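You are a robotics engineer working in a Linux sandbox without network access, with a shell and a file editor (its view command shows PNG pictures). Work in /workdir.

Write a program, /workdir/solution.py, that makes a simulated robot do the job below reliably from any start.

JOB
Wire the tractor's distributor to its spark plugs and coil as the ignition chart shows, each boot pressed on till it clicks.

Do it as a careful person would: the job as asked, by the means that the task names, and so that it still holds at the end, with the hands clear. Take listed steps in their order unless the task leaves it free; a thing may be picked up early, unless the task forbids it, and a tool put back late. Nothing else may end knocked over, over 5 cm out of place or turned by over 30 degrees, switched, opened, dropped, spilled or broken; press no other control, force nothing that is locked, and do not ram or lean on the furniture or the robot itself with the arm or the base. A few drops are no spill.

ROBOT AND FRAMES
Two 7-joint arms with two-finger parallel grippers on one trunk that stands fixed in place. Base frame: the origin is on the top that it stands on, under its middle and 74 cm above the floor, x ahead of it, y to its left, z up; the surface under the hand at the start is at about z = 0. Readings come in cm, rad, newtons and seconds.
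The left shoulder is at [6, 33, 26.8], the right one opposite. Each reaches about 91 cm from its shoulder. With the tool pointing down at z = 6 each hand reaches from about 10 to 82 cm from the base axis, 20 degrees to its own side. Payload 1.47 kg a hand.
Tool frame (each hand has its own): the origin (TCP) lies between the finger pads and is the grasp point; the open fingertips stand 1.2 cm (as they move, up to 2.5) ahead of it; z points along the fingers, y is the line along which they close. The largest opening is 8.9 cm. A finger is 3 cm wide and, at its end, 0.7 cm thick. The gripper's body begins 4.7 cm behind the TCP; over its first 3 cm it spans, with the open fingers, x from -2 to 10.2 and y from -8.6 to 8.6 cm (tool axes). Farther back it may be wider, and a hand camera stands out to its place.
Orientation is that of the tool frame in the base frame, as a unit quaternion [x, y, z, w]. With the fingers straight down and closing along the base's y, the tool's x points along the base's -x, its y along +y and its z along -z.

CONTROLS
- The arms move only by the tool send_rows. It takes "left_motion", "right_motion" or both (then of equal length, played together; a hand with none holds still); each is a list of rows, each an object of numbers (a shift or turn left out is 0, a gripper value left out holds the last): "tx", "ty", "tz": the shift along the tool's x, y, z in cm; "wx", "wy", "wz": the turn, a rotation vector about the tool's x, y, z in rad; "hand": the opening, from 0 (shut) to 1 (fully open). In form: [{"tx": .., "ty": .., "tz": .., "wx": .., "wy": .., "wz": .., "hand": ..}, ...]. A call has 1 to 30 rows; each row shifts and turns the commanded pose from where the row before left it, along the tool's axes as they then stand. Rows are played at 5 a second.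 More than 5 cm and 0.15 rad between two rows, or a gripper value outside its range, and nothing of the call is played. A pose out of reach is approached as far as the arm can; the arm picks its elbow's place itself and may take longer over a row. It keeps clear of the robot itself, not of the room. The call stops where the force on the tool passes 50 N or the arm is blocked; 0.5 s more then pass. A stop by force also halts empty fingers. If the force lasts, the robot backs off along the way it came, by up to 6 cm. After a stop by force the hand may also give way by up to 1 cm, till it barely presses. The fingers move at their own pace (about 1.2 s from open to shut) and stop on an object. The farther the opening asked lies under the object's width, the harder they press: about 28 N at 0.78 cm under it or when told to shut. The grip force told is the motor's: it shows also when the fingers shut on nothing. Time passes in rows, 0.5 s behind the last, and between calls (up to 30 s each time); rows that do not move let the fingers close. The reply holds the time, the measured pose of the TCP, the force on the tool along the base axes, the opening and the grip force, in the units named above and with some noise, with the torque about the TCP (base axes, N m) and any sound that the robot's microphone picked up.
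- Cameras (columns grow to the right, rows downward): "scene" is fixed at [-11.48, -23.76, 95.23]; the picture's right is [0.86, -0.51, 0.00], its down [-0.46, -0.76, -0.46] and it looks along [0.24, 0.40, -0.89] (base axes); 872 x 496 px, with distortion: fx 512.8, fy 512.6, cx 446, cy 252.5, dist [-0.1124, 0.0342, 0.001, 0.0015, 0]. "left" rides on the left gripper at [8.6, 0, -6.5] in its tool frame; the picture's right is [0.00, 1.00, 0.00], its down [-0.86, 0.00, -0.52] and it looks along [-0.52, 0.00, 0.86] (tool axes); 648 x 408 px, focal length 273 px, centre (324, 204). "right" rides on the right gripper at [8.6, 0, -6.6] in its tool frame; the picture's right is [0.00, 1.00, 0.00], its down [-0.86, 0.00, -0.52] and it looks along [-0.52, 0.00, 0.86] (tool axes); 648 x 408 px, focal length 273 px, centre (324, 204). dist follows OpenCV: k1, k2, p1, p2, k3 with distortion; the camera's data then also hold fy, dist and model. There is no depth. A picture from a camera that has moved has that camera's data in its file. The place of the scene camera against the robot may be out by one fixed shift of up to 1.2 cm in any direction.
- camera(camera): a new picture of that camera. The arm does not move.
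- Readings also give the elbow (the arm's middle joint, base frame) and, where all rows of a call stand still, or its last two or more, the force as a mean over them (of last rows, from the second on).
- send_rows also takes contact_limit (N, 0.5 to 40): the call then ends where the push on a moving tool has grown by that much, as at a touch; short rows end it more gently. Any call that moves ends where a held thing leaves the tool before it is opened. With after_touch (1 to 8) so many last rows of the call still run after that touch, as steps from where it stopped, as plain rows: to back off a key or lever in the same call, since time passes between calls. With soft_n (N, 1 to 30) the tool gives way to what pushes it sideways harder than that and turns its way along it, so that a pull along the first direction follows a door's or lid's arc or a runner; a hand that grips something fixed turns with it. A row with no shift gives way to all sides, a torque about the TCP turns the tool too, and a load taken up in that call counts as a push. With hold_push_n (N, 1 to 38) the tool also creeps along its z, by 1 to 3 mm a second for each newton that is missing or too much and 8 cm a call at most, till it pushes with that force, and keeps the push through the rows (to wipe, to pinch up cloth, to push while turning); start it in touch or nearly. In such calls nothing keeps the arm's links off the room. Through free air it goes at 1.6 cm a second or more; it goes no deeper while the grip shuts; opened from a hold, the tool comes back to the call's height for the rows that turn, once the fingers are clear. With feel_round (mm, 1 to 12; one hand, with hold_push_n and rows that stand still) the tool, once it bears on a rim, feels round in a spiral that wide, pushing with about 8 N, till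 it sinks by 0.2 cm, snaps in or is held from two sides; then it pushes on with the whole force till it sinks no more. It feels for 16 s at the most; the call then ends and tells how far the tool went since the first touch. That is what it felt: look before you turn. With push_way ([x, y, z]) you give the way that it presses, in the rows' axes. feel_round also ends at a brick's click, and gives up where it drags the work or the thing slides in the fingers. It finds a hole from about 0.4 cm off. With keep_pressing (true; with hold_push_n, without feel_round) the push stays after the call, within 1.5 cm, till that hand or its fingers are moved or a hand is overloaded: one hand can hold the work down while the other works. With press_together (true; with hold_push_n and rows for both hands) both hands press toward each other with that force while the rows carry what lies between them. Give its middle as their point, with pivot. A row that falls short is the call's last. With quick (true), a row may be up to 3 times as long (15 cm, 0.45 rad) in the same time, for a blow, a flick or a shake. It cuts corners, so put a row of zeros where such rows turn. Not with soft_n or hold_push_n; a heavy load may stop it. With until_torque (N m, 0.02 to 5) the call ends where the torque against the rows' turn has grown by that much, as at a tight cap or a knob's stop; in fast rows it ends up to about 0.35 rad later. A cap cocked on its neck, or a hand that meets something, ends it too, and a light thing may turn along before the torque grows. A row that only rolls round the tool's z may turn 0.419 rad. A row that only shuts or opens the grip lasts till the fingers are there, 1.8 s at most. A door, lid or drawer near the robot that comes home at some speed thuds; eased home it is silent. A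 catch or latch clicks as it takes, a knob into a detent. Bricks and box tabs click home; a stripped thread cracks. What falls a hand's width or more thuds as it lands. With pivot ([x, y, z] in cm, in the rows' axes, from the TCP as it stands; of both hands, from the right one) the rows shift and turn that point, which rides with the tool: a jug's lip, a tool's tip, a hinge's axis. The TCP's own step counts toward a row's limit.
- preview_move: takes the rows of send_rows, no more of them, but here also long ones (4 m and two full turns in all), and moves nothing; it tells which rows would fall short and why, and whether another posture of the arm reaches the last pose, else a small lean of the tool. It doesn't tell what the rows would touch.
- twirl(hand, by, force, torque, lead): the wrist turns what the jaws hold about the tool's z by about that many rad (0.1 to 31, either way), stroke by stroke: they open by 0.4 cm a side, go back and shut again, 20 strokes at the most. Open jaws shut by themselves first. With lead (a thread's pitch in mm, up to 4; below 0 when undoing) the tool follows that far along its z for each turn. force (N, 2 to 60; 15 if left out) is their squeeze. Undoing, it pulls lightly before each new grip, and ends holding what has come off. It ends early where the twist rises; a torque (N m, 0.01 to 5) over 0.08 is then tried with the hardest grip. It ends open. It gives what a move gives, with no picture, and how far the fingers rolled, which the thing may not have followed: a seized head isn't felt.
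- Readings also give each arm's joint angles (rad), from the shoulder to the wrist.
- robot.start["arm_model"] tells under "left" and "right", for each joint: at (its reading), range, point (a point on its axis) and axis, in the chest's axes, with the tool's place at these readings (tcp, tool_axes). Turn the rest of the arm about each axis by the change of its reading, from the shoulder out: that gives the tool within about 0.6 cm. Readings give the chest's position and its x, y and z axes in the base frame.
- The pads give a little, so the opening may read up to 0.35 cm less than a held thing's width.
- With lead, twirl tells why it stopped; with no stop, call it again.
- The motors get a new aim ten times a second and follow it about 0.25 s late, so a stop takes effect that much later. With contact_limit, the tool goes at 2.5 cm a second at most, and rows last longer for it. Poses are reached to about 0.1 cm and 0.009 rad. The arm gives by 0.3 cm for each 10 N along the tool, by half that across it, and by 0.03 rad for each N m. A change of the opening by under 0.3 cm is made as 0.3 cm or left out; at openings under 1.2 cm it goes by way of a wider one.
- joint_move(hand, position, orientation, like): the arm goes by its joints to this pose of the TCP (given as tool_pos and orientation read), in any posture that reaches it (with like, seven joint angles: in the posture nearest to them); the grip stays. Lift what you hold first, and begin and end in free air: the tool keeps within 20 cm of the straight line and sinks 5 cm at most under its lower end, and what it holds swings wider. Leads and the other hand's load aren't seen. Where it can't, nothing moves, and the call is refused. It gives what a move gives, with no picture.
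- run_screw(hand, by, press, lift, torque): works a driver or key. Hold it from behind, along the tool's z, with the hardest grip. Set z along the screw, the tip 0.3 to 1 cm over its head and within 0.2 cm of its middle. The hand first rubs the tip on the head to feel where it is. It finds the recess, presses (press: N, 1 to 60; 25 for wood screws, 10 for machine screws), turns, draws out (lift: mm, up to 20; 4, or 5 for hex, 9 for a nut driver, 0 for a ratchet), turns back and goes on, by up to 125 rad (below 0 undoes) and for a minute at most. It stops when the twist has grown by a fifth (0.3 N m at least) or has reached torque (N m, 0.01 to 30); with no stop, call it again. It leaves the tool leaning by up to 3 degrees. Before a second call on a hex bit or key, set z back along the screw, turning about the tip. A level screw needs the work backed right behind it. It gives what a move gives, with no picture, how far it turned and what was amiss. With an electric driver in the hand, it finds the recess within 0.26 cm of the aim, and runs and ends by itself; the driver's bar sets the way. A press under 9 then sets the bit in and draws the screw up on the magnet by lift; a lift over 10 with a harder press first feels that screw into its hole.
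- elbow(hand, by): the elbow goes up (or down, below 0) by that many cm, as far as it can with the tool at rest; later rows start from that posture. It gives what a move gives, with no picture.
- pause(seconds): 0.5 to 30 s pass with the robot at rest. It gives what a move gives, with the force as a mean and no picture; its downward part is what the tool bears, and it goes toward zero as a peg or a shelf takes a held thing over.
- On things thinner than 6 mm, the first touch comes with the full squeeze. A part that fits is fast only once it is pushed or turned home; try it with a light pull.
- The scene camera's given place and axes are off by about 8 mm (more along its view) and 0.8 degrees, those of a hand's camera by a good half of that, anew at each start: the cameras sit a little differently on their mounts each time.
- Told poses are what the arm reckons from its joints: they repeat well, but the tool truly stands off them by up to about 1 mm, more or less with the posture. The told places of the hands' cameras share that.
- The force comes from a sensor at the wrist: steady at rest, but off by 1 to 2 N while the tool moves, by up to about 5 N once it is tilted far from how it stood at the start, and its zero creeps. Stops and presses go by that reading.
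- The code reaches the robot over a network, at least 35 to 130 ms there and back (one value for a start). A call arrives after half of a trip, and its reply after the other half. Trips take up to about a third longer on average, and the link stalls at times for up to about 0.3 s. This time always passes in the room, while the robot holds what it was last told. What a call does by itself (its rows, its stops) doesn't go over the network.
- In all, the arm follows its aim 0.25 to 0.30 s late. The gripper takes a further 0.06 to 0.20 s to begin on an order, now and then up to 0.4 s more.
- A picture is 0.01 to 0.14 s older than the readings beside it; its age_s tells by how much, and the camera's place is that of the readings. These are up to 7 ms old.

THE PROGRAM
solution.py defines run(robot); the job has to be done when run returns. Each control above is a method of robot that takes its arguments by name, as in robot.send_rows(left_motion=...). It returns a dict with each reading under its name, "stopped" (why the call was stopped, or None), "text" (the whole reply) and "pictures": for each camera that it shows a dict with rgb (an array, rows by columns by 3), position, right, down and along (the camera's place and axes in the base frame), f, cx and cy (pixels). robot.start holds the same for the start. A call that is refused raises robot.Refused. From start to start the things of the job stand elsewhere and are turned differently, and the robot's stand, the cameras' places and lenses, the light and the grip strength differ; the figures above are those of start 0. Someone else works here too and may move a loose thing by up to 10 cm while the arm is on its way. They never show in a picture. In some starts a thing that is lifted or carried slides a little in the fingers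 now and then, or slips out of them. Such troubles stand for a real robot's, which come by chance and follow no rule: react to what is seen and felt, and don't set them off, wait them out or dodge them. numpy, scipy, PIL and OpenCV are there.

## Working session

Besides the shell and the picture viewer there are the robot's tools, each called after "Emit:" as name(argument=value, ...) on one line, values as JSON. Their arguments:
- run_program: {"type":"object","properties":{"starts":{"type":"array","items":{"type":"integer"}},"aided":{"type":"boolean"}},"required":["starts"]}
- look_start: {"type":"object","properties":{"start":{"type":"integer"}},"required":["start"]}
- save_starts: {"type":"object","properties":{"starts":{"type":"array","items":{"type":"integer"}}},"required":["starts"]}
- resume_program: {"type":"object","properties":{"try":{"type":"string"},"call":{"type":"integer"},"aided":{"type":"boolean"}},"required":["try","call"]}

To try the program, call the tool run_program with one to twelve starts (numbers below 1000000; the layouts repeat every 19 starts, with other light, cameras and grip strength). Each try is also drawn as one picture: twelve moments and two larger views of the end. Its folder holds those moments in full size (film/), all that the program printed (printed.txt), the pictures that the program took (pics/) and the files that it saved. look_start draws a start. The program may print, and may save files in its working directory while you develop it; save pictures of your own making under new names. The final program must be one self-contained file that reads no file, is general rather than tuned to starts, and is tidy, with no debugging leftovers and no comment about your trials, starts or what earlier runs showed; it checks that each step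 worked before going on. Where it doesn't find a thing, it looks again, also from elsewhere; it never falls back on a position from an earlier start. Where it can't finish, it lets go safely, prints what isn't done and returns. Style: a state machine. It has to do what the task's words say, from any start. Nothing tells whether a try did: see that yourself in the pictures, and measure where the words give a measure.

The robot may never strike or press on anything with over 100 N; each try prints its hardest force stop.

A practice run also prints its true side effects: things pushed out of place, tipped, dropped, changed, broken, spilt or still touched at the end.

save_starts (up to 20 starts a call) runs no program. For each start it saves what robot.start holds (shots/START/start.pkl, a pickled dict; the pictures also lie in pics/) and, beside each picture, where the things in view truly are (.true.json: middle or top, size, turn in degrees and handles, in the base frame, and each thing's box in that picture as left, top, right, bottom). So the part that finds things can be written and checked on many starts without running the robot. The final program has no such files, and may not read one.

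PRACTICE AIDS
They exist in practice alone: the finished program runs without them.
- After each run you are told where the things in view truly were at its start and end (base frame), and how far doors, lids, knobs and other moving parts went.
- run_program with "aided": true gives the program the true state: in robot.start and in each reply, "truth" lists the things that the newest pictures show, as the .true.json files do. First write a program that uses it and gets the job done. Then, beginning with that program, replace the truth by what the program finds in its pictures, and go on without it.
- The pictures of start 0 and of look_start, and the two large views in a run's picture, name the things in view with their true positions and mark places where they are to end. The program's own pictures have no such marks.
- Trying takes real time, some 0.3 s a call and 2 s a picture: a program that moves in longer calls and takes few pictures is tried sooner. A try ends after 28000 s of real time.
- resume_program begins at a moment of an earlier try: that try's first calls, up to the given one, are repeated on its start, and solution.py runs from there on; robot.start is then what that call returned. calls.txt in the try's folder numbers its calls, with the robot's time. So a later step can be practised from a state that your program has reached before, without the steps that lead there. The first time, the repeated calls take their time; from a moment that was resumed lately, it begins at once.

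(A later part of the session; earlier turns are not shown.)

```bash
cd /workdir && wc -l src/*.py dev/*.py && cat src/a_head.py src/b_arm.py src/c_hand.py
```

```text
    91 src/a_head.py
   217 src/b_arm.py
   163 src/c_hand.py
   124 src/d_view.py
   140 src/e_find.py
   220 src/f_boot.py
   175 src/g_plan.py
   335 src/h_job.py
    59 dev/ba0.py
    60 dev/chain.py
    12 dev/e1.py
    19 dev/e10.py
    19 dev/e11.py
     8 dev/e12.py
    10 dev/e13.py
    12 dev/e14.py
    21 dev/e15.py
    15 dev/e16.py
    12 dev/e17.py
    16 dev/e18.py
    24 dev/e2.py
    25 dev/e3.py
    28 dev/e4.py
     9 dev/e5.py
    21 dev/e6.py
    12 dev/e7.py
    22 dev/e8.py
    17 dev/e9.py
    17 dev/fake.py
    16 dev/heldpics.py
     9 dev/hook.py
    35 dev/kin.py
    22 dev/len0.py
    61 dev/lib0.py
     5 dev/m4.py
    43 dev/mkres.py
    14 dev/mont.py
    16 dev/off.py
   151 dev/plan.py
    53 dev/prim0.py
    90 dev/prim1.py
    24 dev/rec.py
    17 dev/res.py
     1 dev/s0.py
    20 dev/s1.py
     0 dev/s2.py
    52 dev/s3.py
    13 dev/s4.py
    12 dev/s5.py
    35 dev/s6.py
   102 dev/spy.py
    18 dev/tab.py
    19 dev/vis0.py
  2731 total
"""Wires the distributor to its spark plugs and coil.

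Lengths are in cm and angles in degrees (joint angles in rad); poses are 4 x 4 matrices in the base frame.
A boot's frame has its origin in the mouth, z along the body and x along the outlet that the cable leaves by.
"""
import functools
import itertools
import math
from dataclasses import dataclass

import cv2
import numpy as np
from numpy.linalg import inv, norm
from scipy import ndimage
from scipy.optimize import least_squares, linear_sum_assignment
from scipy.spatial.transform import Rotation


class Trouble(Exception):
    """A step did not work; the message says why."""


# ---------------------------------------------------------------- geometry

def unit(v):
    return v / norm(v, axis=-1, keepdims=True)


def wrap(degrees):
    return (degrees + 180) % 360 - 180


def bearing(v):
    return math.degrees(math.atan2(v[1], v[0]))


def rot(axis, rad):
    """Rotation matrices about x, y or z, for one angle or an array of them."""
    k = 'xyz'.index(axis)
    i, j = (k + 1) % 3, (k + 2) % 3
    R = np.zeros(np.shape(rad) + (3, 3))
    R[..., k, k] = 1
    R[..., i, i] = R[..., j, j] = np.cos(rad)
    R[..., j, i], R[..., i, j] = np.sin(rad), -np.sin(rad)
    return R


def pose(place=(0, 0, 0), axes=np.eye(3)):
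    T = np.eye(4)
    T[:3, :3], T[:3, 3] = axes, place
    return T


def turn(axis, degrees):
    return pose(axes=rot(axis, math.radians(degrees)))


def nudge(six):
    """The pose given by a shift and a rotation vector."""
    return pose(six[:3], Rotation.from_rotvec(six[3:]).as_matrix())


def six_of(T):
    return np.r_[T[:3, 3], Rotation.from_matrix(T[:3, :3]).as_rotvec()]


def raised(T, height):
    return pose((0, 0, height)) @ T


def pointing_down(place, heading, tilt):
    """Tool pose whose camera looks along heading; a tilt below 0 lowers the camera."""
    return pose(place) @ turn('z', heading) @ turn('y', 180 + tilt)


def apply(T, points):
    return np.asarray(points) @ T[:3, :3].T + T[:3, 3]


def between(A, B, step, degrees):
    """Evenly spaced poses from A (left out) to B."""
    w = six_of(inv(A) @ B)
    n = max(1, math.ceil(norm(w[:3]) / step - 0.01), math.ceil(math.degrees(norm(w[3:])) / degrees))
    return [A @ nudge(w * i / n) for i in range(1, n + 1)]


def segment_gap(points, a, b):
    along = np.clip((points - a) @ (b - a) / ((b - a) @ (b - a)), 0, 1)
    return norm(points - a - along[..., None] * (b - a), axis=-1)


# ---------------------------------------------------------------- the arms and the room round them

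# Spheres that cover an arm: the joint each rides on, its centre in that joint's frame, its radius.
BALLS = np.array([
    [0, 0, -1.5, -7, 5], [0, 0, -1.5, 0, 5.2], [1, 0, 8, 0, 5], [1, 0, 7.5, 7, 5], [1, 0, 0, 16, 4.8],
    [3, 0, 1, 0, 5], [3, 0, -6, 0, 5], [4, 0, 0, -25, 4.6], [4, 0, 0, -17, 4.3],
    [4, 0, -5, -8, 4], [4, 0, -6, 0, 4], [4, 0, 1, 0, 4.3],
    [6, 0, 0, -25, 4.5], [6, 0, 0, -18.5, 4.2], [6, 0, 2.5, -11.5, 3.8], [6, 0, -2.5, -11.5, 3.8],
    [6, 0, 4.2, -5, 2.3], [6, 0, -4.2, -5, 2.3], [6, -3.6, 0, -9.5, 2.2], [6, 9.3, 0, -6.5, 2.2],
    [6, 6, 0, -10.5, 1.5], [6, 0, 0, -0.5, 2.8]])
RADII = BALLS[:, 4]
SHOULDER, LIMB, FOREPART, GRIPPER, PALM = slice(0, 5), slice(5, None), slice(9, None), slice(12, None), slice(12, -1)
COLUMN_RADIUS, COLUMN_TOP = 4.6, 17
MAST = np.array([[0, 0, 9], [-19, 0, 85]])
MAST_RADII = ((10, 25), (2.5, 3.7))     # heights, and the room that the mast needs at each
MAST_FOOT = np.array([[-10, -2.3, 0], [7, 2.3, 10.2]])
ROAMING = np.array([[-25, -75, -5], [62, 85, 72]])
TIDY_RANGE = np.array([[-4, -1.55, -4, 0.6, -4, -1.5, -4], [4, 1.55, 4, 4, 4, 2.15, 4]])
WINDING = 3.1     # how far the two upright joints of a shoulder may turn the arm together
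BLOCKED = 1000


class Chain:
    """Forward and inverse kinematics of one arm, from the robot's own model."""

    def __init__(self, start, side):
        model = start['arm_model'][side]
        points = np.array(model['point'] + [model['tcp']]) + start['chest position']
        axes = np.array(model['axis'])
        for i, q in enumerate(model['at']):
            back = Rotation.from_rotvec(-q * unit(axes[i]))
            points[i + 1:] = points[i] + back.apply(points[i + 1:] - points[i])
            axes[i:] = back.apply(axes[i:])
        self.sign, self.shoulder = np.sign(axes.sum(1)), points[0]
        self.range = np.clip(model['range'], *TIDY_RANGE[..., None])
        self.upper, self.fore, self.wrist = np.diff(points[[0, 3, 4, 7]], axis=0) * [1, 0, 1]

    def frames(self, q):
        """For rows of joint angles: the tool's places, the tool's axes and the centres of BALLS."""
        t = np.atleast_2d(q) * self.sign + [0, 0, 0, 0, 0, 0, np.pi]
        R, origin, centres = np.eye(3), self.shoulder, []
        links = {3: self.upper, 4: self.fore, 6: self.wrist}
        for joint, axis in enumerate('zyzyzyz'):
            origin = origin + R @ links.get(joint, np.zeros(3))
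            R = R @ rot(axis, t[:, joint])
            own = BALLS[BALLS[:, 0] == joint, 1:4] * [1, self.sign[0], 1]
            centres.append(origin[..., None, :] + own @ R.transpose(0, 2, 1))
        return origin, R, np.concatenate(centres, 1)

    def tool(self, q):
        places, axes, _ = self.frames(q)
        return pose(places[0], axes[0])

    def postures(self, T):
        """All joint angles that give the tool pose T, one for each degree of the last joint."""
        t7 = np.tile(np.radians(np.arange(-179.5, 180)), 2)
        side = np.repeat([1, -1], 360)
        R6 = T[:3, :3] @ rot('z', np.pi - t7)
        reach = T[:3, 3] - R6 @ self.wrist - self.shoulder
        a, b = norm(self.upper), norm(self.fore)
        offset = math.atan2(self.upper[0], self.upper[2]) - math.atan2(self.fore[0], self.fore[2])
        with np.errstate(invalid='ignore', divide='ignore'):
            t4 = np.arccos(((reach ** 2).sum(1) - a * a - b * b) / (2 * a * b)) + offset
            bent = self.upper + rot('y', t4) @ self.fore
            lean, reach = np.arctan2(bent[:, 0], bent[:, 2]), unit(reach)
            along = (R6[:, :, 1] * reach).sum(1)
            across = R6[:, :, 1] - along[:, None] * reach
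            k = -along / np.tan(t4 - lean) / norm(across, axis=1)
            elbow = k[:, None] * unit(across) + (side * np.sqrt(1 - k * k))[:, None] * np.cross(reach, unit(across))
        ok = np.isfinite(elbow).all(1)
        R3 = np.stack([elbow, np.cross(reach, elbow), reach], 2)[ok] @ rot('y', -lean[ok])
        R56 = (R3 @ rot('y', t4[ok])).transpose(0, 2, 1) @ R6[ok]
        t = np.c_[np.arctan2(R3[:, 1, 2], R3[:, 0, 2]), np.arccos(np.clip(R3[:, 2, 2], -1, 1)),
                  np.arctan2(R3[:, 2, 1], -R3[:, 2, 0]), t4[ok], np.arctan2(-R56[:, 0, 1], R56[:, 1, 1]),
                  np.arctan2(-R56[:, 2, 0], R56[:, 2, 2]), t7[ok]]
        t = np.r_[t, t * [1, -1, 1, 1, 1, 1, 1] + [np.pi, 0, np.pi, 0, 0, 0, 0]]
        q = (t * self.sign + np.pi) % (2 * np.pi) - np.pi
        q[:, 3] %= 2 * np.pi
        within = ((q > self.range[:, 0] + 0.05) & (q < self.range[:, 1] - 0.05)).all(1)
        return q[within & (np.abs(q[:, 0] + q[:, 2]) < WINDING)]


def post_gap(points, axis, radius, top):
    beside = np.maximum(norm(points[..., :2] - axis[:2], axis=-1) - radius, 0)
    return np.hypot(beside, np.maximum(points[..., 2] - top, 0))


def box_gap(points, box):
    return norm(np.maximum(np.maximum(box[0] - points, points - box[1]), 0), axis=-1)


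def ball_gap(centres, radii, others, other_radii):
    return (norm(centres[:, :, None] - others[:, None], axis=3) - radii[:, None] - other_radii).min((1, 2))


def lowest(centres):
    return (centres[:, GRIPPER, 2] - RADII[GRIPPER]).min(1)


@dataclass
class Chart:
    """The standing chart, as a tent: its frame lies on the middle of the ridge, with x along it."""
    frame: np.ndarray
    half_width: float
    slope: float

    def gap(self, points):
        along, across, up = np.moveaxis(apply(inv(self.frame), points), -1, 0)
        face = np.abs(across) * math.sin(self.slope) + up * math.cos(self.slope)
        return np.hypot(np.maximum(np.abs(along) - self.half_width, 0), np.maximum(np.maximum(face, up), 0))


class Room:
    """What the arms have to keep clear of. Only fingers go between the posts that stand for the work,
    and in transit the grippers stay above floor."""

    def __init__(self):
        self.hands, self.posts, self.chart, self.floor = [], [], None, 29.0

    def chart_gap(self, centres, radii):
        return (self.chart.gap(centres) - radii).min(-1) if self.chart else np.full(centres.shape[:-2], 50.0)

    def stand_gap(self, centres, radii):
        gaps = [segment_gap(centres, *MAST) - np.interp(centres[..., 2], *MAST_RADII), box_gap(centres, MAST_FOOT)]
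        gaps += [post_gap(centres, hand.chain.shoulder, COLUMN_RADIUS + 1.5, COLUMN_TOP) for hand in self.hands]
        return (np.min(gaps, 0) - radii).min(-1)

    def gap(self, hand, centres):
        """The least clearance of an arm, for each set of centres of its BALLS."""
        limb = centres[:, LIMB]
        gaps = [self.stand_gap(limb, RADII[LIMB]), self.chart_gap(limb, RADII[LIMB]),
                (centres[:, 4:12, 2] - RADII[4:12]).min(1) - 15,
                (centres[:, PALM, 2] - RADII[PALM]).min(1),
                ball_gap(centres[:, FOREPART], RADII[FOREPART], centres[:, SHOULDER], RADII[SHOULDER]) - 1.7]
        gaps += [(post_gap(centres[:, PALM], *post) - RADII[PALM]).min(1) + 1 for post in self.posts]
        gaps += [ball_gap(limb, RADII[LIMB], other.balls, RADII) - 4 for other in self.hands if other is not hand]
        return np.min(gaps, 0)

    def transit_gap(self, hand, q, floor):
        centres = hand.chain.frames(q)[2]
        gripper = centres[:, GRIPPER]
        inside = np.minimum(gripper - ROAMING[0], ROAMING[1] - gripper).min((1, 2))
        above = lowest(centres) - floor
        gaps = np.min([self.gap(hand, centres), self.chart_gap(centres, RADII) - 2, inside, above], 0)
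        return np.where(hand.shuns(q), np.minimum(gaps, 0), gaps)

    def postures(self, hand, T):
        """The postures that reach T clear of everything, and how awkward each is."""
        q = hand.chain.postures(T)
        if not len(q):
            return q, np.zeros(0)
        centres = hand.chain.frames(q)[2]
        gap = self.gap(hand, centres)
        slack = np.minimum(q - hand.chain.range[:, 0], hand.chain.range[:, 1] - q)
        cost = (20 * (np.maximum(0.25 - slack, 0) ** 2).sum(1) + 0.2 * np.maximum(3.5 - gap, 0) ** 2 + 5 * np.maximum(1.3 - gap, 0) ** 2
                + ((57 - centres[:, 5, 2]) / 14) ** 2 + 16 * np.maximum(0.25 - np.abs(q[:, 5]), 0) ** 2)
        clear = (gap > 0.3) & ~hand.shuns(q)
        return q[clear], cost[clear]

    def thread(self, hand, poses, onward=False):
        """The smoothest run of postures through the poses, and its cost; onward from the present posture, or
        from wherever is best."""
        layers, links, total = [hand.q[None]] * onward, [], 0
        for T in poses:
            q, own = self.postures(hand, T)
            if not len(q):
                return None, np.inf
            if layers:
                step = np.abs(q[:, None] - layers[-1])
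                cost = (step ** 2).sum(2) + BLOCKED * (step.max(2) > 1) + total
                links.append(cost.argmin(1))
                total = cost.min(1) + own
            else:
                total = own + 0.1 * ((q - hand.q) ** 2).sum(1)
            layers.append(q)
        if total.min() > BLOCKED:
            return None, np.inf
        picks = [total.argmin()]
        for link in reversed(links):
            picks.insert(0, link[picks[0]])
        return np.array([q[i] for q, i in zip(layers, picks)][onward:]), total.min()

    def route(self, hand, goal):
        """Postures that lead from the present one to goal by free straight moves of the joints, if there are any."""
        start = hand.q
        ends = np.array([start, goal])
        floor = min(self.floor, lowest(hand.chain.frames(ends)[2]).min() - 2)
        given = self.transit_gap(hand, ends, floor) - 0.3

        def free(a, b):
            line = np.linspace(a, b, 3 + int(np.abs(b - a).max() / 0.06))
            need = (given + 1.5 * np.abs(line[:, None] - ends).max(2)).min(1)
            return (self.transit_gap(hand, line, floor) >= np.minimum(need, 1.7)).all()

        way = [start, goal]
        if not free(start, goal):
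            chance, trees = np.random.default_rng(0), ([[start]], [[goal]])
            for k in range(1500):
                aim = start + (goal - start) * chance.uniform() + chance.normal(0, min(0.3 + k / 500, 1.5), 7)
                aim = np.clip(aim, hand.chain.range[:, 0] + 0.1, hand.chain.range[:, 1] - 0.2)
                branch = min(trees[k % 2], key=lambda b: norm(b[-1] - aim))
                aim = branch[-1] + (aim - branch[-1]) * min(1, 0.8 / norm(aim - branch[-1]))
                if free(branch[-1], aim):
                    trees[k % 2].append(branch + [aim])
                    other = min(trees[1 - k % 2], key=lambda b: norm(b[-1] - aim))
                    if free(aim, other[-1]):
                        way = (branch + [aim] + other[::-1])[::-1 if k % 2 else 1]
                        break
            else:
                return []
        stops = [0]
        while stops[-1] < len(way) - 1:
            i = stops[-1]
            stops.append(next(j for j in range(len(way) - 1, i, -1) if j == i + 1 or free(way[i], way[j])))
        return [way[i] for i in stops[1:]]


# ---------------------------------------------------------------- moving a hand

REST = {'left': (-2.8, -0.3, 1.45, 2.1, 0.2, 1.3, 0), 'right': (-0.5, -0.3, 0, 2.0, 0, 1.4, 0)}


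class Hand:
    """One arm with its gripper and camera. Rows start from aim, the pose last commanded."""

    def __init__(self, robot, side, room):
        self.robot, self.side, self.room = robot, side, room
        self.chain = Chain(robot.start, side)
        self.heard, self.views, self.refused, self.correction = '', [], [], np.eye(4)
        self.read(robot.start)
        self.aim = self.tool
        self.mount = inv(self.tool) @ View(self, robot.start['pictures'][side]).told

    def read(self, reply):
        mine = {key[len(self.side) + 1:]: value for key, value in reply.items() if key.startswith(self.side + '_')}
        self.tool = pose(mine['tool_pos'], Rotation.from_quat(mine['orientation']).as_matrix())
        self.q, self.force, self.width = np.array(mine['joint angles']), np.array(mine['wrist_force']), mine['width']
        self.balls = self.chain.frames(self.q)[2]
        self.stopped = reply['stopped']
        if self.stopped:
            self.aim = self.tool
        self.heard += str(reply.get('heard') or '')

    def look(self):
        return View(self, self.robot.camera(camera=self.side)['pictures'][self.side])

    def send(self, rows, **options):
        self.read(self.robot.send_rows(**{self.side + '_motion': rows}, **options))

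    def grip(self, opening):
        self.send([{'hand': opening}])

    def move(self, goal, step=2.0, **options):
        """Goes straight to goal; tells whether it got there without a stop."""
        poses = between(self.aim, goal, step, 7)
        for i in range(0, len(poses), 30):
            rows = []
            for T in poses[i:i + 30]:
                rows.append(dict(zip(('tx', 'ty', 'tz', 'wx', 'wy', 'wz'), six_of(inv(self.aim) @ T).tolist())))
                self.aim = T
            self.send(rows, **options)
            if self.stopped:
                return False
        return True

    def move_freely(self, goal, step=2.0):
        """Goes straight to goal through free air, and takes out what the commanded pose has drifted by."""
        for _ in range(2):
            arrived = self.move(goal, step)
            miss = six_of(inv(goal) @ self.tool)
            if not arrived or norm(miss[:3]) > 1.2 or norm(miss[3:]) > 0.15:
                self.aim = self.tool
                raise Trouble(f'the {self.side} hand did not get where it was sent')
            if norm(miss[:3]) < 0.15:
                break
            self.aim = self.tool

    def shuns(self, postures):
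        """Which of the postures are like one that the robot would not go to."""
        return (np.abs(postures[:, None] - np.reshape(self.refused, (-1, 7))).max(2) < 0.12).any(1)

    def hop(self, q):
        """Moves the joints straight toward the posture q, only part of the way where the tool would stray or the
        robot refuses the whole; tells whether the arm is still on that line."""
        while True:
            places = self.chain.frames(np.linspace(self.q, q, 21))[0]
            stray = segment_gap(places, places[0], places[-1] + 1e-6).max()
            if stray < 12 and places[:, 2].min() > min(places[0, 2], places[-1, 2]) - 3:
                goal = self.chain.tool(q)
                try:
                    reply = self.robot.joint_move(hand=self.side, position=goal[:3, 3].tolist(), like=q.tolist(),
                                                  orientation=Rotation.from_matrix(goal[:3, :3]).as_quat().tolist())
                    break
                except self.robot.Refused:
                    if np.abs(q - self.q).max() < 0.4:
                        self.refused.append(q)
                        return False
            q = (self.q + q) / 2
        self.aim = goal
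        self.read(reply)
        if self.stopped:
            raise Trouble(f'the {self.side} arm was stopped on its way')
        return np.abs(q - self.q).max() < 0.15

    def at(self, q):
        miss = six_of(inv(self.chain.tool(q)) @ self.aim)
        return norm(miss[:3]) < 0.05 and norm(miss[3:]) < 0.01

    def reach(self, q):
        """Hops to the posture q; tells whether the arm kept to the straight line of its joints."""
        while self.hop(q):
            if self.at(q):
                return True
        return False

    def travel(self, goal):
        """Takes the tool to where the posture goal has it, by a free way; tells whether there is one."""
        for _ in range(6):
            stops = [] if self.shuns(goal[None])[0] else self.room.route(self, goal)
            if not stops:
                break
            if all(self.reach(stop) for stop in stops) or self.at(goal):
                return True
        return False

    def follow(self, postures):
        """Takes the tool along the way of the postures, in as few hops as keep close to them."""
        poses = [self.chain.tool(q) for q in postures]
        for _ in range(len(poses) + 6):
            places = self.chain.frames(postures)[0]
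            for j in reversed(range(len(poses))):
                line = np.linspace(self.q, postures[j], 30)
                passed, _, centres = self.chain.frames(line)
                off_place = norm(passed[:, None] - places[:j + 1], axis=2).min(0).max()
                off_posture = np.abs(line[:, None] - postures[:j + 1]).max(2).min(0).max()
                if off_place < 1.2 and off_posture < 0.15 and self.room.gap(self, centres).min() > 0.3:
                    break
            kept = self.reach(postures[j])
            j = j + 1 if self.at(postures[j]) else norm(places[:j + 1] - self.tool[:3, 3], axis=1).argmin()
            poses, postures = poses[j:], postures[j:]
            if not poses:
                return
            if not kept:
                postures = self.room.thread(self, poses, onward=True)[0]
                if postures is None:
                    break
        raise Trouble(f'the {self.side} arm cannot keep to its way')

    def visit(self, poses):
        """Travels to the handiest of the poses; tells whether any can be reached."""
        ways = sorted((self.room.thread(self, [T]) for T in poses), key=lambda way: way[1])
        return any(self.travel(postures[0]) for postures, cost in ways[:3] if cost < np.inf)

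    def look_round(self, target, distance, count, views=()):
        """New views of the target, from sides that differ from each other and from those of views."""
        poses = [pointing_down(target, heading, tilt) @ pose((0, 0, -distance))
                 for heading in range(0, 360, 30) for tilt in (-20, 0, 20)]
        new = []
        for _ in range(count):
            for view in (*views, *new):
                poses = [T for T in poses if unit((T @ self.mount)[:3, 3] - target) @ unit(view.place - target) < 0.87]
            if self.visit(poses):
                new.append(self.look())
        return new

    def rise(self):
        """Goes straight up, as far as it can, toward the floor of transits."""
        lack = self.room.floor + 1 - lowest(self.balls)[0]
        for height in np.arange(lack, 0.7, -2):
            postures, _ = self.room.thread(self, between(self.tool, raised(self.tool, height), 5, 20), onward=True)
            if postures is not None:
                return self.follow(postures)

    def rest(self):
        if np.abs(self.q - REST[self.side]).max() > 0.3:
            self.rise()
            if not self.travel(np.array(REST[self.side])):
                raise Trouble(f'the {self.side} arm finds no way to its rest')
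```

```bash
cd /workdir && cat src/g_plan.py
```

```text
# ---------------------------------------------------------------- planning a boot's way

SEAT_DEPTH = 2.1        # how far below a terminal's tip the mouth of a seated boot lies
PAD_AHEAD = 1.2         # from the TCP to the middle of the pads when they hold a boot
HOVER = 5.2             # height of a carried boot over its seat
GRIPS = [(side / 360 - tilt / 8, pointing_down((0, 0, GRIP_HEIGHT), side, tilt) @ pose((0, 0, -PAD_AHEAD)))
         for side in (0, 180) for tilt in (0, -15, -25)]
# For a boot on its side: round the body below the outlet, slanting so that it can be stood up.
SIDE_GRIPS = [(slant / 20, pointing_down((0, 0, 1.4), side, slant) @ pose((0, 0, -1.7)))
              for side in (-90, 90) for slant in (55, 65, 75)]
LEANS = [(abs(angle) / 4, pose((0, 0, 1)) @ turn('x', angle) @ pose((0, 0, -1))) for angle in (0, -7, 7, -13, 13)]


@dataclass(eq=False)
class Terminal:
    name: str
    tip: np.ndarray
    boot: np.ndarray = None     # the pose of the boot on it, once that has clicked

    def seat(self, heading):
        return pose(self.tip - [0, 0, SEAT_DEPTH]) @ turn('z', heading)


@dataclass(eq=False)
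class Task:
    """One boot that has to go on a terminal."""
    colour: str
    terminal: Terminal
    peg: np.ndarray             # where its middle was at the start
    place: np.ndarray           # and where that is believed to be now
    mate: 'Task' = None         # the task of the lead's other end
    cable: np.ndarray = None    # points from the mate to this boot, once it has had to be searched for
    awkward: bool = False       # it could not be taken where it lies
    setbacks: int = 0

    @property
    def done(self):
        return self.terminal.boot is not None


@dataclass
class Plan:
    grip: np.ndarray        # the tool's pose in the boot's frame
    lean: np.ndarray        # how the closing fingers tip the boot on its peg
    seat: np.ndarray
    approach: np.ndarray    # postures down to the boot
    carry: np.ndarray       # postures from the lift to above the seat


def outlet_costs(task, terminals, room):
    """How bad each direction of the outlet is, for the cable and for the terminals still to be wired."""
    tip = task.terminal.tip
    if not task.mate.done:
        return {bearing(task.mate.place - tip) + off: (off / 8) ** 2 for off in (0, -15, 15, -30, 30)}
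    others = [t for t in terminals if t is not task.terminal]
    tips, bare = np.array([t.tip[:2] for t in others]), np.array([t.boot is None for t in others])
    near = norm(tips - tip[:2], axis=1)
    columns = np.array([hand.chain.shoulder[:2] for hand in room.hands])
    mate = task.mate.terminal
    costs = {}
    for heading in bearing(tips[near.argmin()] - tip[:2]) + np.arange(0, 360, 15):
        out = apply(task.terminal.seat(heading), (8, 0, 0))[:2]
        lacks = np.r_[4 * (2.3 + bare - segment_gap(tips, tip[:2], out)),
                      4 * (3.5 - segment_gap(tips[bare & (near < 7)], out, mate.tip[:2])),
                      9 - np.minimum(segment_gap(columns, tip[:2], out), segment_gap(columns, out, mate.tip[:2]))]
        costs[heading] = (wrap(heading - bearing(mate.boot[:, 0])) / 30) ** 2 + (np.maximum(lacks, 0) ** 2).sum()
    return costs


def carry_ways(boot, seat, swing, height):
    """Ways for a boot to above its seat, upright and turning by swing: rows of x, y, z and heading."""
    start = apply(boot, PINCH[:3, 3]) - PINCH[:3, 3] + [0, 0, np.clip(height - boot[2, 3], 3, 6)]
    end = seat[:3, 3] + [0, 0, HOVER]
    across = unit(np.cross(end - start, [0, 0, 1]) + 1e-9)
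    count = max(2, math.ceil(norm(end - start) / 6), math.ceil(abs(swing) / 22))
    t = np.linspace(0, 1, count + 1)
    for bulge, haste in itertools.product((0, 5, -5, 10, -10, 15, -15, 20, -20), (0, 0.7, -0.7)):
        places = start + np.outer(t, end - start) + np.outer(4 * t * (1 - t), across * bulge)
        places[1:, 2] = np.interp(norm(places[1:, :2] - start[:2], axis=1), [0, 8], [start[2], max(height, start[2])])
        headings = heading_of(boot) + swing * (t + haste * t * (1 - t))
        yield np.c_[places, headings]


def heading_of(boot):
    """Where the boot's outlet points once it is set upright."""
    return bearing(boot[:3, 0] - boot[2, 0] / (1 + boot[2, 2]) * boot[:3, 2])


def poised(tool, height):
    """The tool drawn up by that much along the faces of its pads."""
    return pose(height * unit([0, 0, 1] - tool[2, 1] * tool[:3, 1])) @ tool


def plan_move(hand, boot, grips, seats, height, anchor):
    """The best of the grips, and way at that height to one of the seats, or None. Grips and seats come with their
    costs; the lead's other end stays at anchor."""
    room = hand.room

    def awkwardness(tool):
        return room.postures(hand, tool)[1].min(initial=np.inf)

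    options = []
    for grip_cost, grip in grips:
        at_boot, lean = min(((awkwardness(boot @ T @ grip) + cost, T) for cost, T in LEANS), key=lambda lean: lean[0])
        for seat_cost, seat in seats:
            fixed = grip_cost + at_boot + seat_cost + awkwardness(seat @ grip)
            short = wrap(heading_of(seat) - heading_of(boot))
            options += [(fixed + (swing / 180) ** 2, grip, lean, seat, swing)
                        for swing in (short, short - math.copysign(360, short)) if abs(swing) < 250 and fixed < np.inf]

    def roughness(way, grip):
        """A cheap cost of a way, from the gripper's clearance and the cable's stretch alone."""
        tools = [pose(row[:3]) @ turn('z', row[3]) @ grip for row in way]
        centres = np.array([apply(T, BALLS[GRIPPER, 1:4]) for T in tools])
        gaps = np.minimum(room.chart_gap(centres, RADII[GRIPPER]), room.stand_gap(centres, RADII[GRIPPER]) + 1)
        stretch = norm(way[:, :3] + BOOT_MIDDLE - anchor, axis=1)
        return (0.03 * (np.maximum(8 - gaps, 0) ** 2).sum() + 0.05 * norm(np.diff(way[:, :3], axis=0), axis=1).sum()
                + 2 * max(stretch.max() - max(CABLE_LENGTH, stretch[0], stretch[-1]), 0) ** 2), tools

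    trials = []
    for fixed, grip, lean, seat, swing in sorted(options, key=lambda option: option[0])[:30]:
        ways = sorted((roughness(way, grip) for way in carry_ways(boot, seat, swing, height)), key=lambda way: way[0])
        trials += [(fixed + rough + rank / 2, grip, lean, seat, tools) for rank, (rough, tools) in enumerate(ways[:5])]
    best, least = None, np.inf
    for fixed, grip, lean, seat, tools in sorted(trials, key=lambda trial: trial[0]):
        if fixed + 1 > least:
            break
        goal = boot @ lean @ grip
        approach = [raised(poised(goal, 4), h) for h in (7, 3.5, 0)] + [goal, raised(goal, 3)]
        ending = [raised(seat @ grip, h) for h in (HOVER, 0, 7)]
        postures, cost = room.thread(hand, approach + tools + ending)
        if fixed + cost / 8 < least:
            best, least = Plan(grip, lean, seat, postures[:3], postures[len(approach):-2]), fixed + cost / 8
    return best


def plan_wiring(hand, boot, task, terminals):
    """The way of the task's boot to its terminal, or None."""
    outlets = outlet_costs(task, terminals, hand.room)
    seats = [(outlets[heading], task.terminal.seat(heading)) for heading in sorted(outlets, key=outlets.get)[:6]]
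    height = task.terminal.tip[2] - SEAT_DEPTH + HOVER + 2.3 * task.mate.done
    return plan_move(hand, boot, GRIPS, seats, height, task.mate.place)


def clearings(task, clutter, room):
    """Upright poses for the task's boot on the bench near its peg, each with a cost for how crowded it is."""
    anchor = task.mate.place * [1, 1, 0]
    heading, reach = bearing(anchor - task.peg), norm((anchor - task.peg)[:2])
    seats = []
    for off, short in itertools.product((0, -8, 8, -16, 16), (0, 4)):
        seat = pose(anchor) @ turn('z', heading + off) @ pose((short - reach, 0, 0))
        middle = apply(seat, BOOT_MIDDLE)
        gaps = [norm((clutter - middle)[:, :2], axis=1).min(), room.chart.gap(middle) - 3, room.stand_gap(middle[None], 3)]
        seats.append((max(6 - min(gaps), 0) ** 2 + abs(off) / 8 + short / 4, seat))
    return sorted(seats, key=lambda seat: seat[0])[:3]


def plan_towing(hand, task, clutter, height):
    """Where to pinch the task's cable, and how to take it from there so that the boot comes to lie in a clearing.
    The pinch is given as the pose of a boot that is gripped there."""
    options = []
    for back in range(3, 13):
        before, point, after = task.cable[-back - 2:-back + 1]
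        pinch = pose(np.maximum(point, [-np.inf, -np.inf, 1.4])) @ turn('z', bearing(before - after)) @ inv(PINCH)
        gaps = [segment_gap(clutter[:, :2], *apply(pinch, [(0, -1.5, 0), (0, 1.5, 0)])[:, :2]).min()]
        gaps += [post_gap(point, axis, radius, top - 5) for axis, radius, top in hand.room.posts]
        options.append((3 * max(2.5 - min(gaps), 0) ** 2 + 10 * unit(before - after)[2] ** 2 + back / 4, back, pinch))
    for _, back, pinch in sorted(options, key=lambda option: option[0]):
        seats = [(cost, seat @ pose((back * STRIDE, 0, 0))) for cost, seat in clearings(task, clutter, hand.room)]
        plan = plan_move(hand, pinch, GRIPS, seats, height, task.mate.place)
        if plan:
            return pinch, plan
    return None, None
```

```bash
cd /workdir && cat src/h_job.py
```

```text
# ---------------------------------------------------------------- the job

# Where a hand looks from in the survey: x, y from the middle of the bench toward its own side, heading, tilt.
STATIONS = ((22, 38, 270, 10), (22, 31, 240, 0), (26, 18, 180, 5), (22, 10, 90, 10), (24, -4, 90, 15),
            (26, -6, 170, 0), (22, -16, 110, -10))
BENCH_MIDDLE, SURVEY_HEIGHT = 20, 37
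OPEN, AJAR, NARROW, SHUT = 0.42, 0.3, 0.26, 0.0
RIM = 1.75      # a boot that stays higher than this over its seat has not gone over the terminal
DABS = ((0, 0), (0.35, 0), (-0.35, 0), (0, 0.3), (0, -0.3), (0.7, 0), (-0.7, 0))
LOOKS, SETBACKS = 4, 9


class Job:
    """The state machine: each state is a method that returns the next one, or raises Trouble."""

    def __init__(self, robot):
        self.room = Room()
        self.room.hands = [Hand(robot, side, self.room) for side in ('left', 'right')]
        self.leads, self.tips, self.terminals, self.tasks = [], [], [], []
        self.wide_views, self.close_views, self.snags, self.fallen = [], [], [], False
        self.task = self.hand = self.plan = self.boot = self.held = None
        self.rounds, self.inspections, self.zero = 0, 0, np.zeros(3)

    @property
    def views(self):
        return [view for hand in self.room.hands for view in hand.views]

    def use(self, hand):
        """Makes this the working hand, with the other out of its way."""
        for other in self.room.hands:
            if other is not hand:
                other.rest()
        self.hand = hand

    def look_round(self, target, distance, count, views=()):
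        self.use(min(self.room.hands, key=lambda hand: norm(hand.chain.shoulder - target)))
        self.hand.rise()
        return self.hand.look_round(target, distance, count, views)

    # ------------------------------------------------------------ getting to know the bench

    def survey(self):
        """Looks over the bench from high up, for the chart and the leads."""
        for hand in self.room.hands:
            hand.rise()
        for hand, sign in zip(self.room.hands[::-1], (-1, 1)):
            self.use(hand)
            for x, y, heading, tilt in STATIONS:
                place = (x + 3 * self.rounds, BENCH_MIDDLE + sign * (y + 4 * self.rounds), SURVEY_HEIGHT)
                if hand.visit([pointing_down(place, sign * heading, tilt)]):
                    hand.views.append(hand.look())
        for hand in self.room.hands:
            calibrate(hand)
        self.room.chart = find_chart(self.views)
        self.leads, self.tips = find_leads(self.views), find_tips(self.views)
        if sorted(lead.colour for lead in self.leads) != ['blue'] + 4 * ['orange']:
            raise Trouble('the five leads are not found')
        if len(self.tips) < 5:
            raise Trouble('the terminals are not found')
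        self.room.floor = np.median(self.tips, 0)[2] + 6.5
        return self.study

    def study(self):
        """Looks closely at the terminals and gives each boot its own."""
        for hand in self.room.hands:
            self.use(hand)
            hand.views += hand.look_round(np.mean(self.tips, 0), 14 + 2 * self.rounds, 4)
            calibrate(hand)
        centre, towers, plugs, coil = group_tips(find_tips(self.views))
        first = ringed_tower(towers, [view for view in self.views if norm(view.place - centre) < 32])
        plugs = numbered_plugs(plugs, self.views)
        pairs = [(Terminal(f'plug {n}', plugs[n - 1]), Terminal(f'tower {n}', towers[(first + FIRING_ORDER.index(n)) % 4]))
                 for n in (4, 3, 2, 1)]
        pairs.append((Terminal('the coil', coil), Terminal('the centre tower', centre)))
        self.terminals = [terminal for pair in pairs for terminal in pair]
        self.room.posts = [(tip, 7, tip[2] - 0.5) for tip in plugs] + [(centre, 5, centre[2] + 1.8), (coil, 2.5, coil[2] + 1.8)]
        orange = [lead for lead in self.leads if lead.colour == 'orange']
        blue = [lead for lead in self.leads if lead.colour == 'blue']
        order = linear_sum_assignment([[norm(lead.ends[1] - plug.tip) ** 2 for lead in orange] for plug, _ in pairs[:4]])[1]
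        for lead, pair in zip([orange[i] for i in order] + blue, pairs):
            first, second = (Task(lead.colour, terminal, end, end) for end, terminal in zip(lead.ends, pair))
            first.mate, second.mate = second, first
            self.tasks += [first, second]
        return self.choose

    # ------------------------------------------------------------ one boot

    def choose(self):
        """Takes the boots in their order, but puts off a lead that keeps giving trouble."""
        def setbacks(task):
            return max(task.setbacks, task.mate.setbacks)

        left = [task for task in self.tasks if not task.done and setbacks(task) < SETBACKS]
        self.task, self.close_views = min(left, key=lambda task: setbacks(task) // 4, default=None), []
        if not self.task:
            return self.inspect
        return self.search if self.task.setbacks else self.locate

    def locate(self):
        task = self.task
        for _ in range(2):
            self.close_views += self.look_round(task.place, 16, 2, self.close_views)
            guesses = standing(task.place) if task.cable is None else lying(self.close_views, task.cable, task.colour)
            self.boot = find_boot(self.close_views, guesses, task.colour)
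            if self.boot is not None:
                middle = apply(self.boot, BOOT_MIDDLE)
                if all(norm(middle - other.place) > 1.5 for other in self.tasks if other is not task):
                    task.place = middle
                    return self.prepare
        raise Trouble('the boot is not made out')

    def prepare(self):
        """Plans the boot's way to its terminal; one that lies on its side is first stood up on the bench."""
        task = self.task
        self.fallen = abs(self.boot[2, 1]) > 0.8
        for hand in sorted(self.room.hands, key=lambda hand: hand is not self.hand):
            self.use(hand)
            if self.fallen:
                seats = clearings(task, self.clutter(), self.room)
                self.plan = plan_move(hand, self.boot, SIDE_GRIPS, seats, 6, task.mate.place)
            else:
                self.plan = plan_wiring(hand, self.boot, task, self.terminals)
            if self.plan:
                return self.grasp
        raise Trouble('there is no way for the boot')

    def approach(self, opening):
        if not self.hand.travel(self.plan.approach[0]):
            raise Trouble('there is no way to the lead')
        self.hand.grip(opening)
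        self.hand.follow(self.plan.approach[1:])

    def grasp(self):
        hand, plan, task = self.hand, self.plan, self.task
        self.approach(OPEN)
        self.boot = find_boot(self.close_views + [hand.look()], [self.boot], task.colour)
        if self.boot is None:
            raise Trouble('the boot is no longer where it was')
        goal = self.boot @ plan.lean @ plan.grip
        hand.move_freely(poised(goal, 3.5))
        if any(1.5 < norm((spot - task.place)[:2]) < 4 for other in self.tasks for spot in (other.peg, other.place)):
            hand.grip(NARROW)
        if not hand.move(goal, 0.7, contact_limit=10):
            raise Trouble('the fingers met something beside the boot')
        hand.grip(SHUT)
        if not 1.45 < hand.width < 2.15:
            raise Trouble('the fingers did not close on the boot')
        self.held = inv(plan.grip)
        return self.tow if self.fallen else self.carry

    def check_hold(self):
        """Looks at the held boot, and takes note of where it has moved to between the pads."""
        if self.hand.stopped or self.hand.width < 1.2:
            raise Trouble('the boot has slipped out')
        seen = held_boot(self.hand.look(), inv(self.plan.grip))
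        self.held = self.held if seen is None else seen

    def carry(self):
        self.hand.move(raised(self.hand.aim, 3), 1)
        self.check_hold()
        self.hand.follow(self.plan.carry)
        self.check_hold()
        return self.engage

    def push(self, goal, deepest, limit):
        """Pushes down in short steps, giving way sideways, till the boot clicks, the tool is that far over goal
        or the force has reached limit; tells whether the boot has clicked."""
        hand = self.hand
        while 'snap' not in hand.heard:
            load, height = hand.force - self.zero, hand.tool[2, 3] - goal[2, 3]
            if load[2] > limit or height < deepest or hand.aim[2, 3] < goal[2, 3] - 3:
                return False
            if not hand.move(pose(np.r_[0.018 * load[:2], -0.25]) @ hand.aim):
                break
        return 'snap' in hand.heard

    def engage(self):
        """Brings the boot's mouth over the terminal, dabbing round it where the rim catches."""
        hand = self.hand
        hand.heard = ''
        for dab in DABS:
            goal = self.plan.seat @ pose((*dab, 0)) @ inv(self.held)
            hand.move_freely(raised(goal, SEAT_DEPTH + 0.7))
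            self.zero = hand.force
            hand.move(raised(goal, 1), 0.2, contact_limit=5)
            self.push(goal, RIM - 0.2, 12)
            if hand.width < 1.2:
                raise Trouble('the boot has slipped out')
            if hand.tool[2, 3] - goal[2, 3] < RIM:
                return self.press
            hand.move(raised(hand.aim, 1))
        raise Trouble('the boot does not go over the terminal')

    def press(self):
        """Pushes the boot home. Halfway, the pads are brought right over the terminal, which rights a tipped boot."""
        hand, seat = self.hand, self.plan.seat
        goal = seat @ inv(self.held)
        if not self.push(goal, 0.3, 12):
            for _ in range(2):
                off = (seat @ self.plan.grip - hand.tool)[:3, 3] @ seat[:3, 0]
                if abs(off) > 0.15:
                    hand.move(pose(off * seat[:3, 0]) @ hand.aim, 0.2)
        if not self.push(goal, -0.6, 41):
            raise Trouble('the boot does not click')
        return self.release

    def release(self):
        hand, task = self.hand, self.task
        task.place, hand.heard = apply(self.plan.seat, BOOT_MIDDLE), ''
        hand.move(raised(hand.aim, 0.025 * max(hand.force[2] - self.zero[2], 0)))
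        hand.grip(AJAR)
        if not hand.move(raised(hand.aim, 4), 1.5) or 'pop' in hand.heard:
            raise Trouble('the boot has come off again')
        task.terminal.boot, task.setbacks, task.cable = self.plan.seat, 0, None
        return self.choose

    # ------------------------------------------------------------ setbacks

    def recover(self, state):
        """The state to go on with after a setback in this one."""
        if state in (self.survey, self.study):
            self.rounds += 1
            return state if self.rounds < LOOKS else self.finish
        if state in (self.inspect, self.finish):
            return self.finish if state == self.inspect else None
        self.task.setbacks += 1
        self.task.awkward = self.task.cable is not None and state in (self.locate, self.prepare, self.grasp)
        if state in (self.carry, self.engage, self.press):
            return self.put_back
        if state in (self.put_back, self.tow):
            return self.let_go
        return self.choose if state == self.withdraw else self.withdraw

    def put_back(self):
        """Takes a boot that is still held back the way it came, to be gripped anew."""
        hand = self.hand
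        hand.grip(SHUT)
        if hand.width < 0.3:
            return self.withdraw
        hand.move(raised(hand.tool, 3), 1)
        way = [hand.chain.tool(q) for q in self.plan.carry]
        here = np.argmin([norm(six_of(inv(T) @ hand.tool) * [1, 1, 1, 10, 10, 10]) for T in way])
        postures, _ = self.room.thread(hand, way[here::-1], onward=True)
        if postures is None:
            raise Trouble('there is no way back with the boot')
        hand.follow(postures)
        return self.let_go

    def let_go(self):
        """Lowers what is held till it rests on something."""
        hand = self.hand
        hand.move(raised(hand.aim, self.plan.grip[2, 3] + 0.1 - hand.aim[2, 3]), 0.3, contact_limit=6)
        return self.withdraw

    def withdraw(self):
        self.hand.grip(OPEN)
        self.hand.move(raised(self.hand.aim, 4), 1.5)
        self.hand.rest()
        return self.choose

    def search(self):
        """Follows the cable from the lead's other end to a boot that may no longer be where it was."""
        task = self.task
        self.wide_views = self.look_round((task.place + task.mate.place) / 2, 24 + task.setbacks, 4)
        for _ in range(3):
            cable = trace_cable(self.wide_views + self.close_views, task.mate.place, task.colour)
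            if self.close_views and len(cable) * STRIDE > 0.85 * CABLE_LENGTH:
                task.cable, task.place = cable, cable[-1] + unit(cable[-1] - cable[-3]) * BOOT_OUTLET[0]
                return self.pinch if task.awkward else self.locate
            self.wide_views += self.close_views
            self.close_views = self.look_round(cable[-1], 16, 2, self.close_views)
        raise Trouble('the cable is not made out')

    def clutter(self):
        """Points on what stands or lies about, and where the present lead has given trouble."""
        points = [spot for task in self.tasks for spot in (task.peg, task.place, task.terminal.tip)] + self.snags
        for other in self.tasks[::2]:
            if other not in (self.task, self.task.mate):
                points += list(trace_cable(self.wide_views + self.close_views, other.place, other.colour))
        return np.array(points)

    def pinch(self):
        """Takes hold of the cable of a boot that cannot be taken where it lies."""
        hand = self.hand
        pinch, self.plan = plan_towing(hand, self.task, self.clutter(), self.room.floor - 3)
        if not self.plan:
            raise Trouble('there is no way to tow the lead')
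        self.snags.append(apply(pinch, PINCH[:3, 3]))
        self.approach(AJAR)
        if not hand.move(pinch @ self.plan.lean @ self.plan.grip, 0.3, contact_limit=6):
            hand.move(raised(hand.aim, 0.3))
        hand.grip(SHUT)
        if not 0.3 < hand.width < 0.95:
            raise Trouble('the fingers did not close on the cable')
        return self.tow

    def tow(self):
        self.task.place, self.task.awkward = self.task.peg, False
        self.task.setbacks += self.fallen
        self.hand.move(raised(self.hand.aim, 3), 1)
        self.hand.follow(self.plan.carry)
        return self.let_go

    # ------------------------------------------------------------ the end

    def inspect(self):
        """Looks for brass on terminals that should be covered; their boots have come off again."""
        self.inspections += 1
        tips = find_tips(self.look_round(np.mean(self.tips, 0), 18, 4))
        bare = [task for task in self.tasks if task.done and any(norm(tip - task.terminal.tip) < 0.7 for tip in tips)]
        for task in bare:
            task.terminal.boot, task.setbacks = None, 1
        return self.choose if bare and self.inspections < LOOKS else self.finish

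    def finish(self):
        for hand in self.room.hands:
            hand.rest()

    def report(self):
        missing = [task.terminal.name for task in self.tasks if not task.done]
        if not self.tasks:
            return 'Not done: nothing is wired, as the bench was not made out.'
        return f'Not done: there is no boot on {", ".join(missing)}.' if missing else 'All ten boots have clicked home.'


def run(robot):
    job = Job(robot)
    state = job.survey
    while state:
        try:
            state = state()
        except (Trouble, robot.Refused, ValueError, IndexError) as trouble:
            print(f'{state.__name__}: {trouble}')
            state = job.recover(state)
    print(job.report())
```

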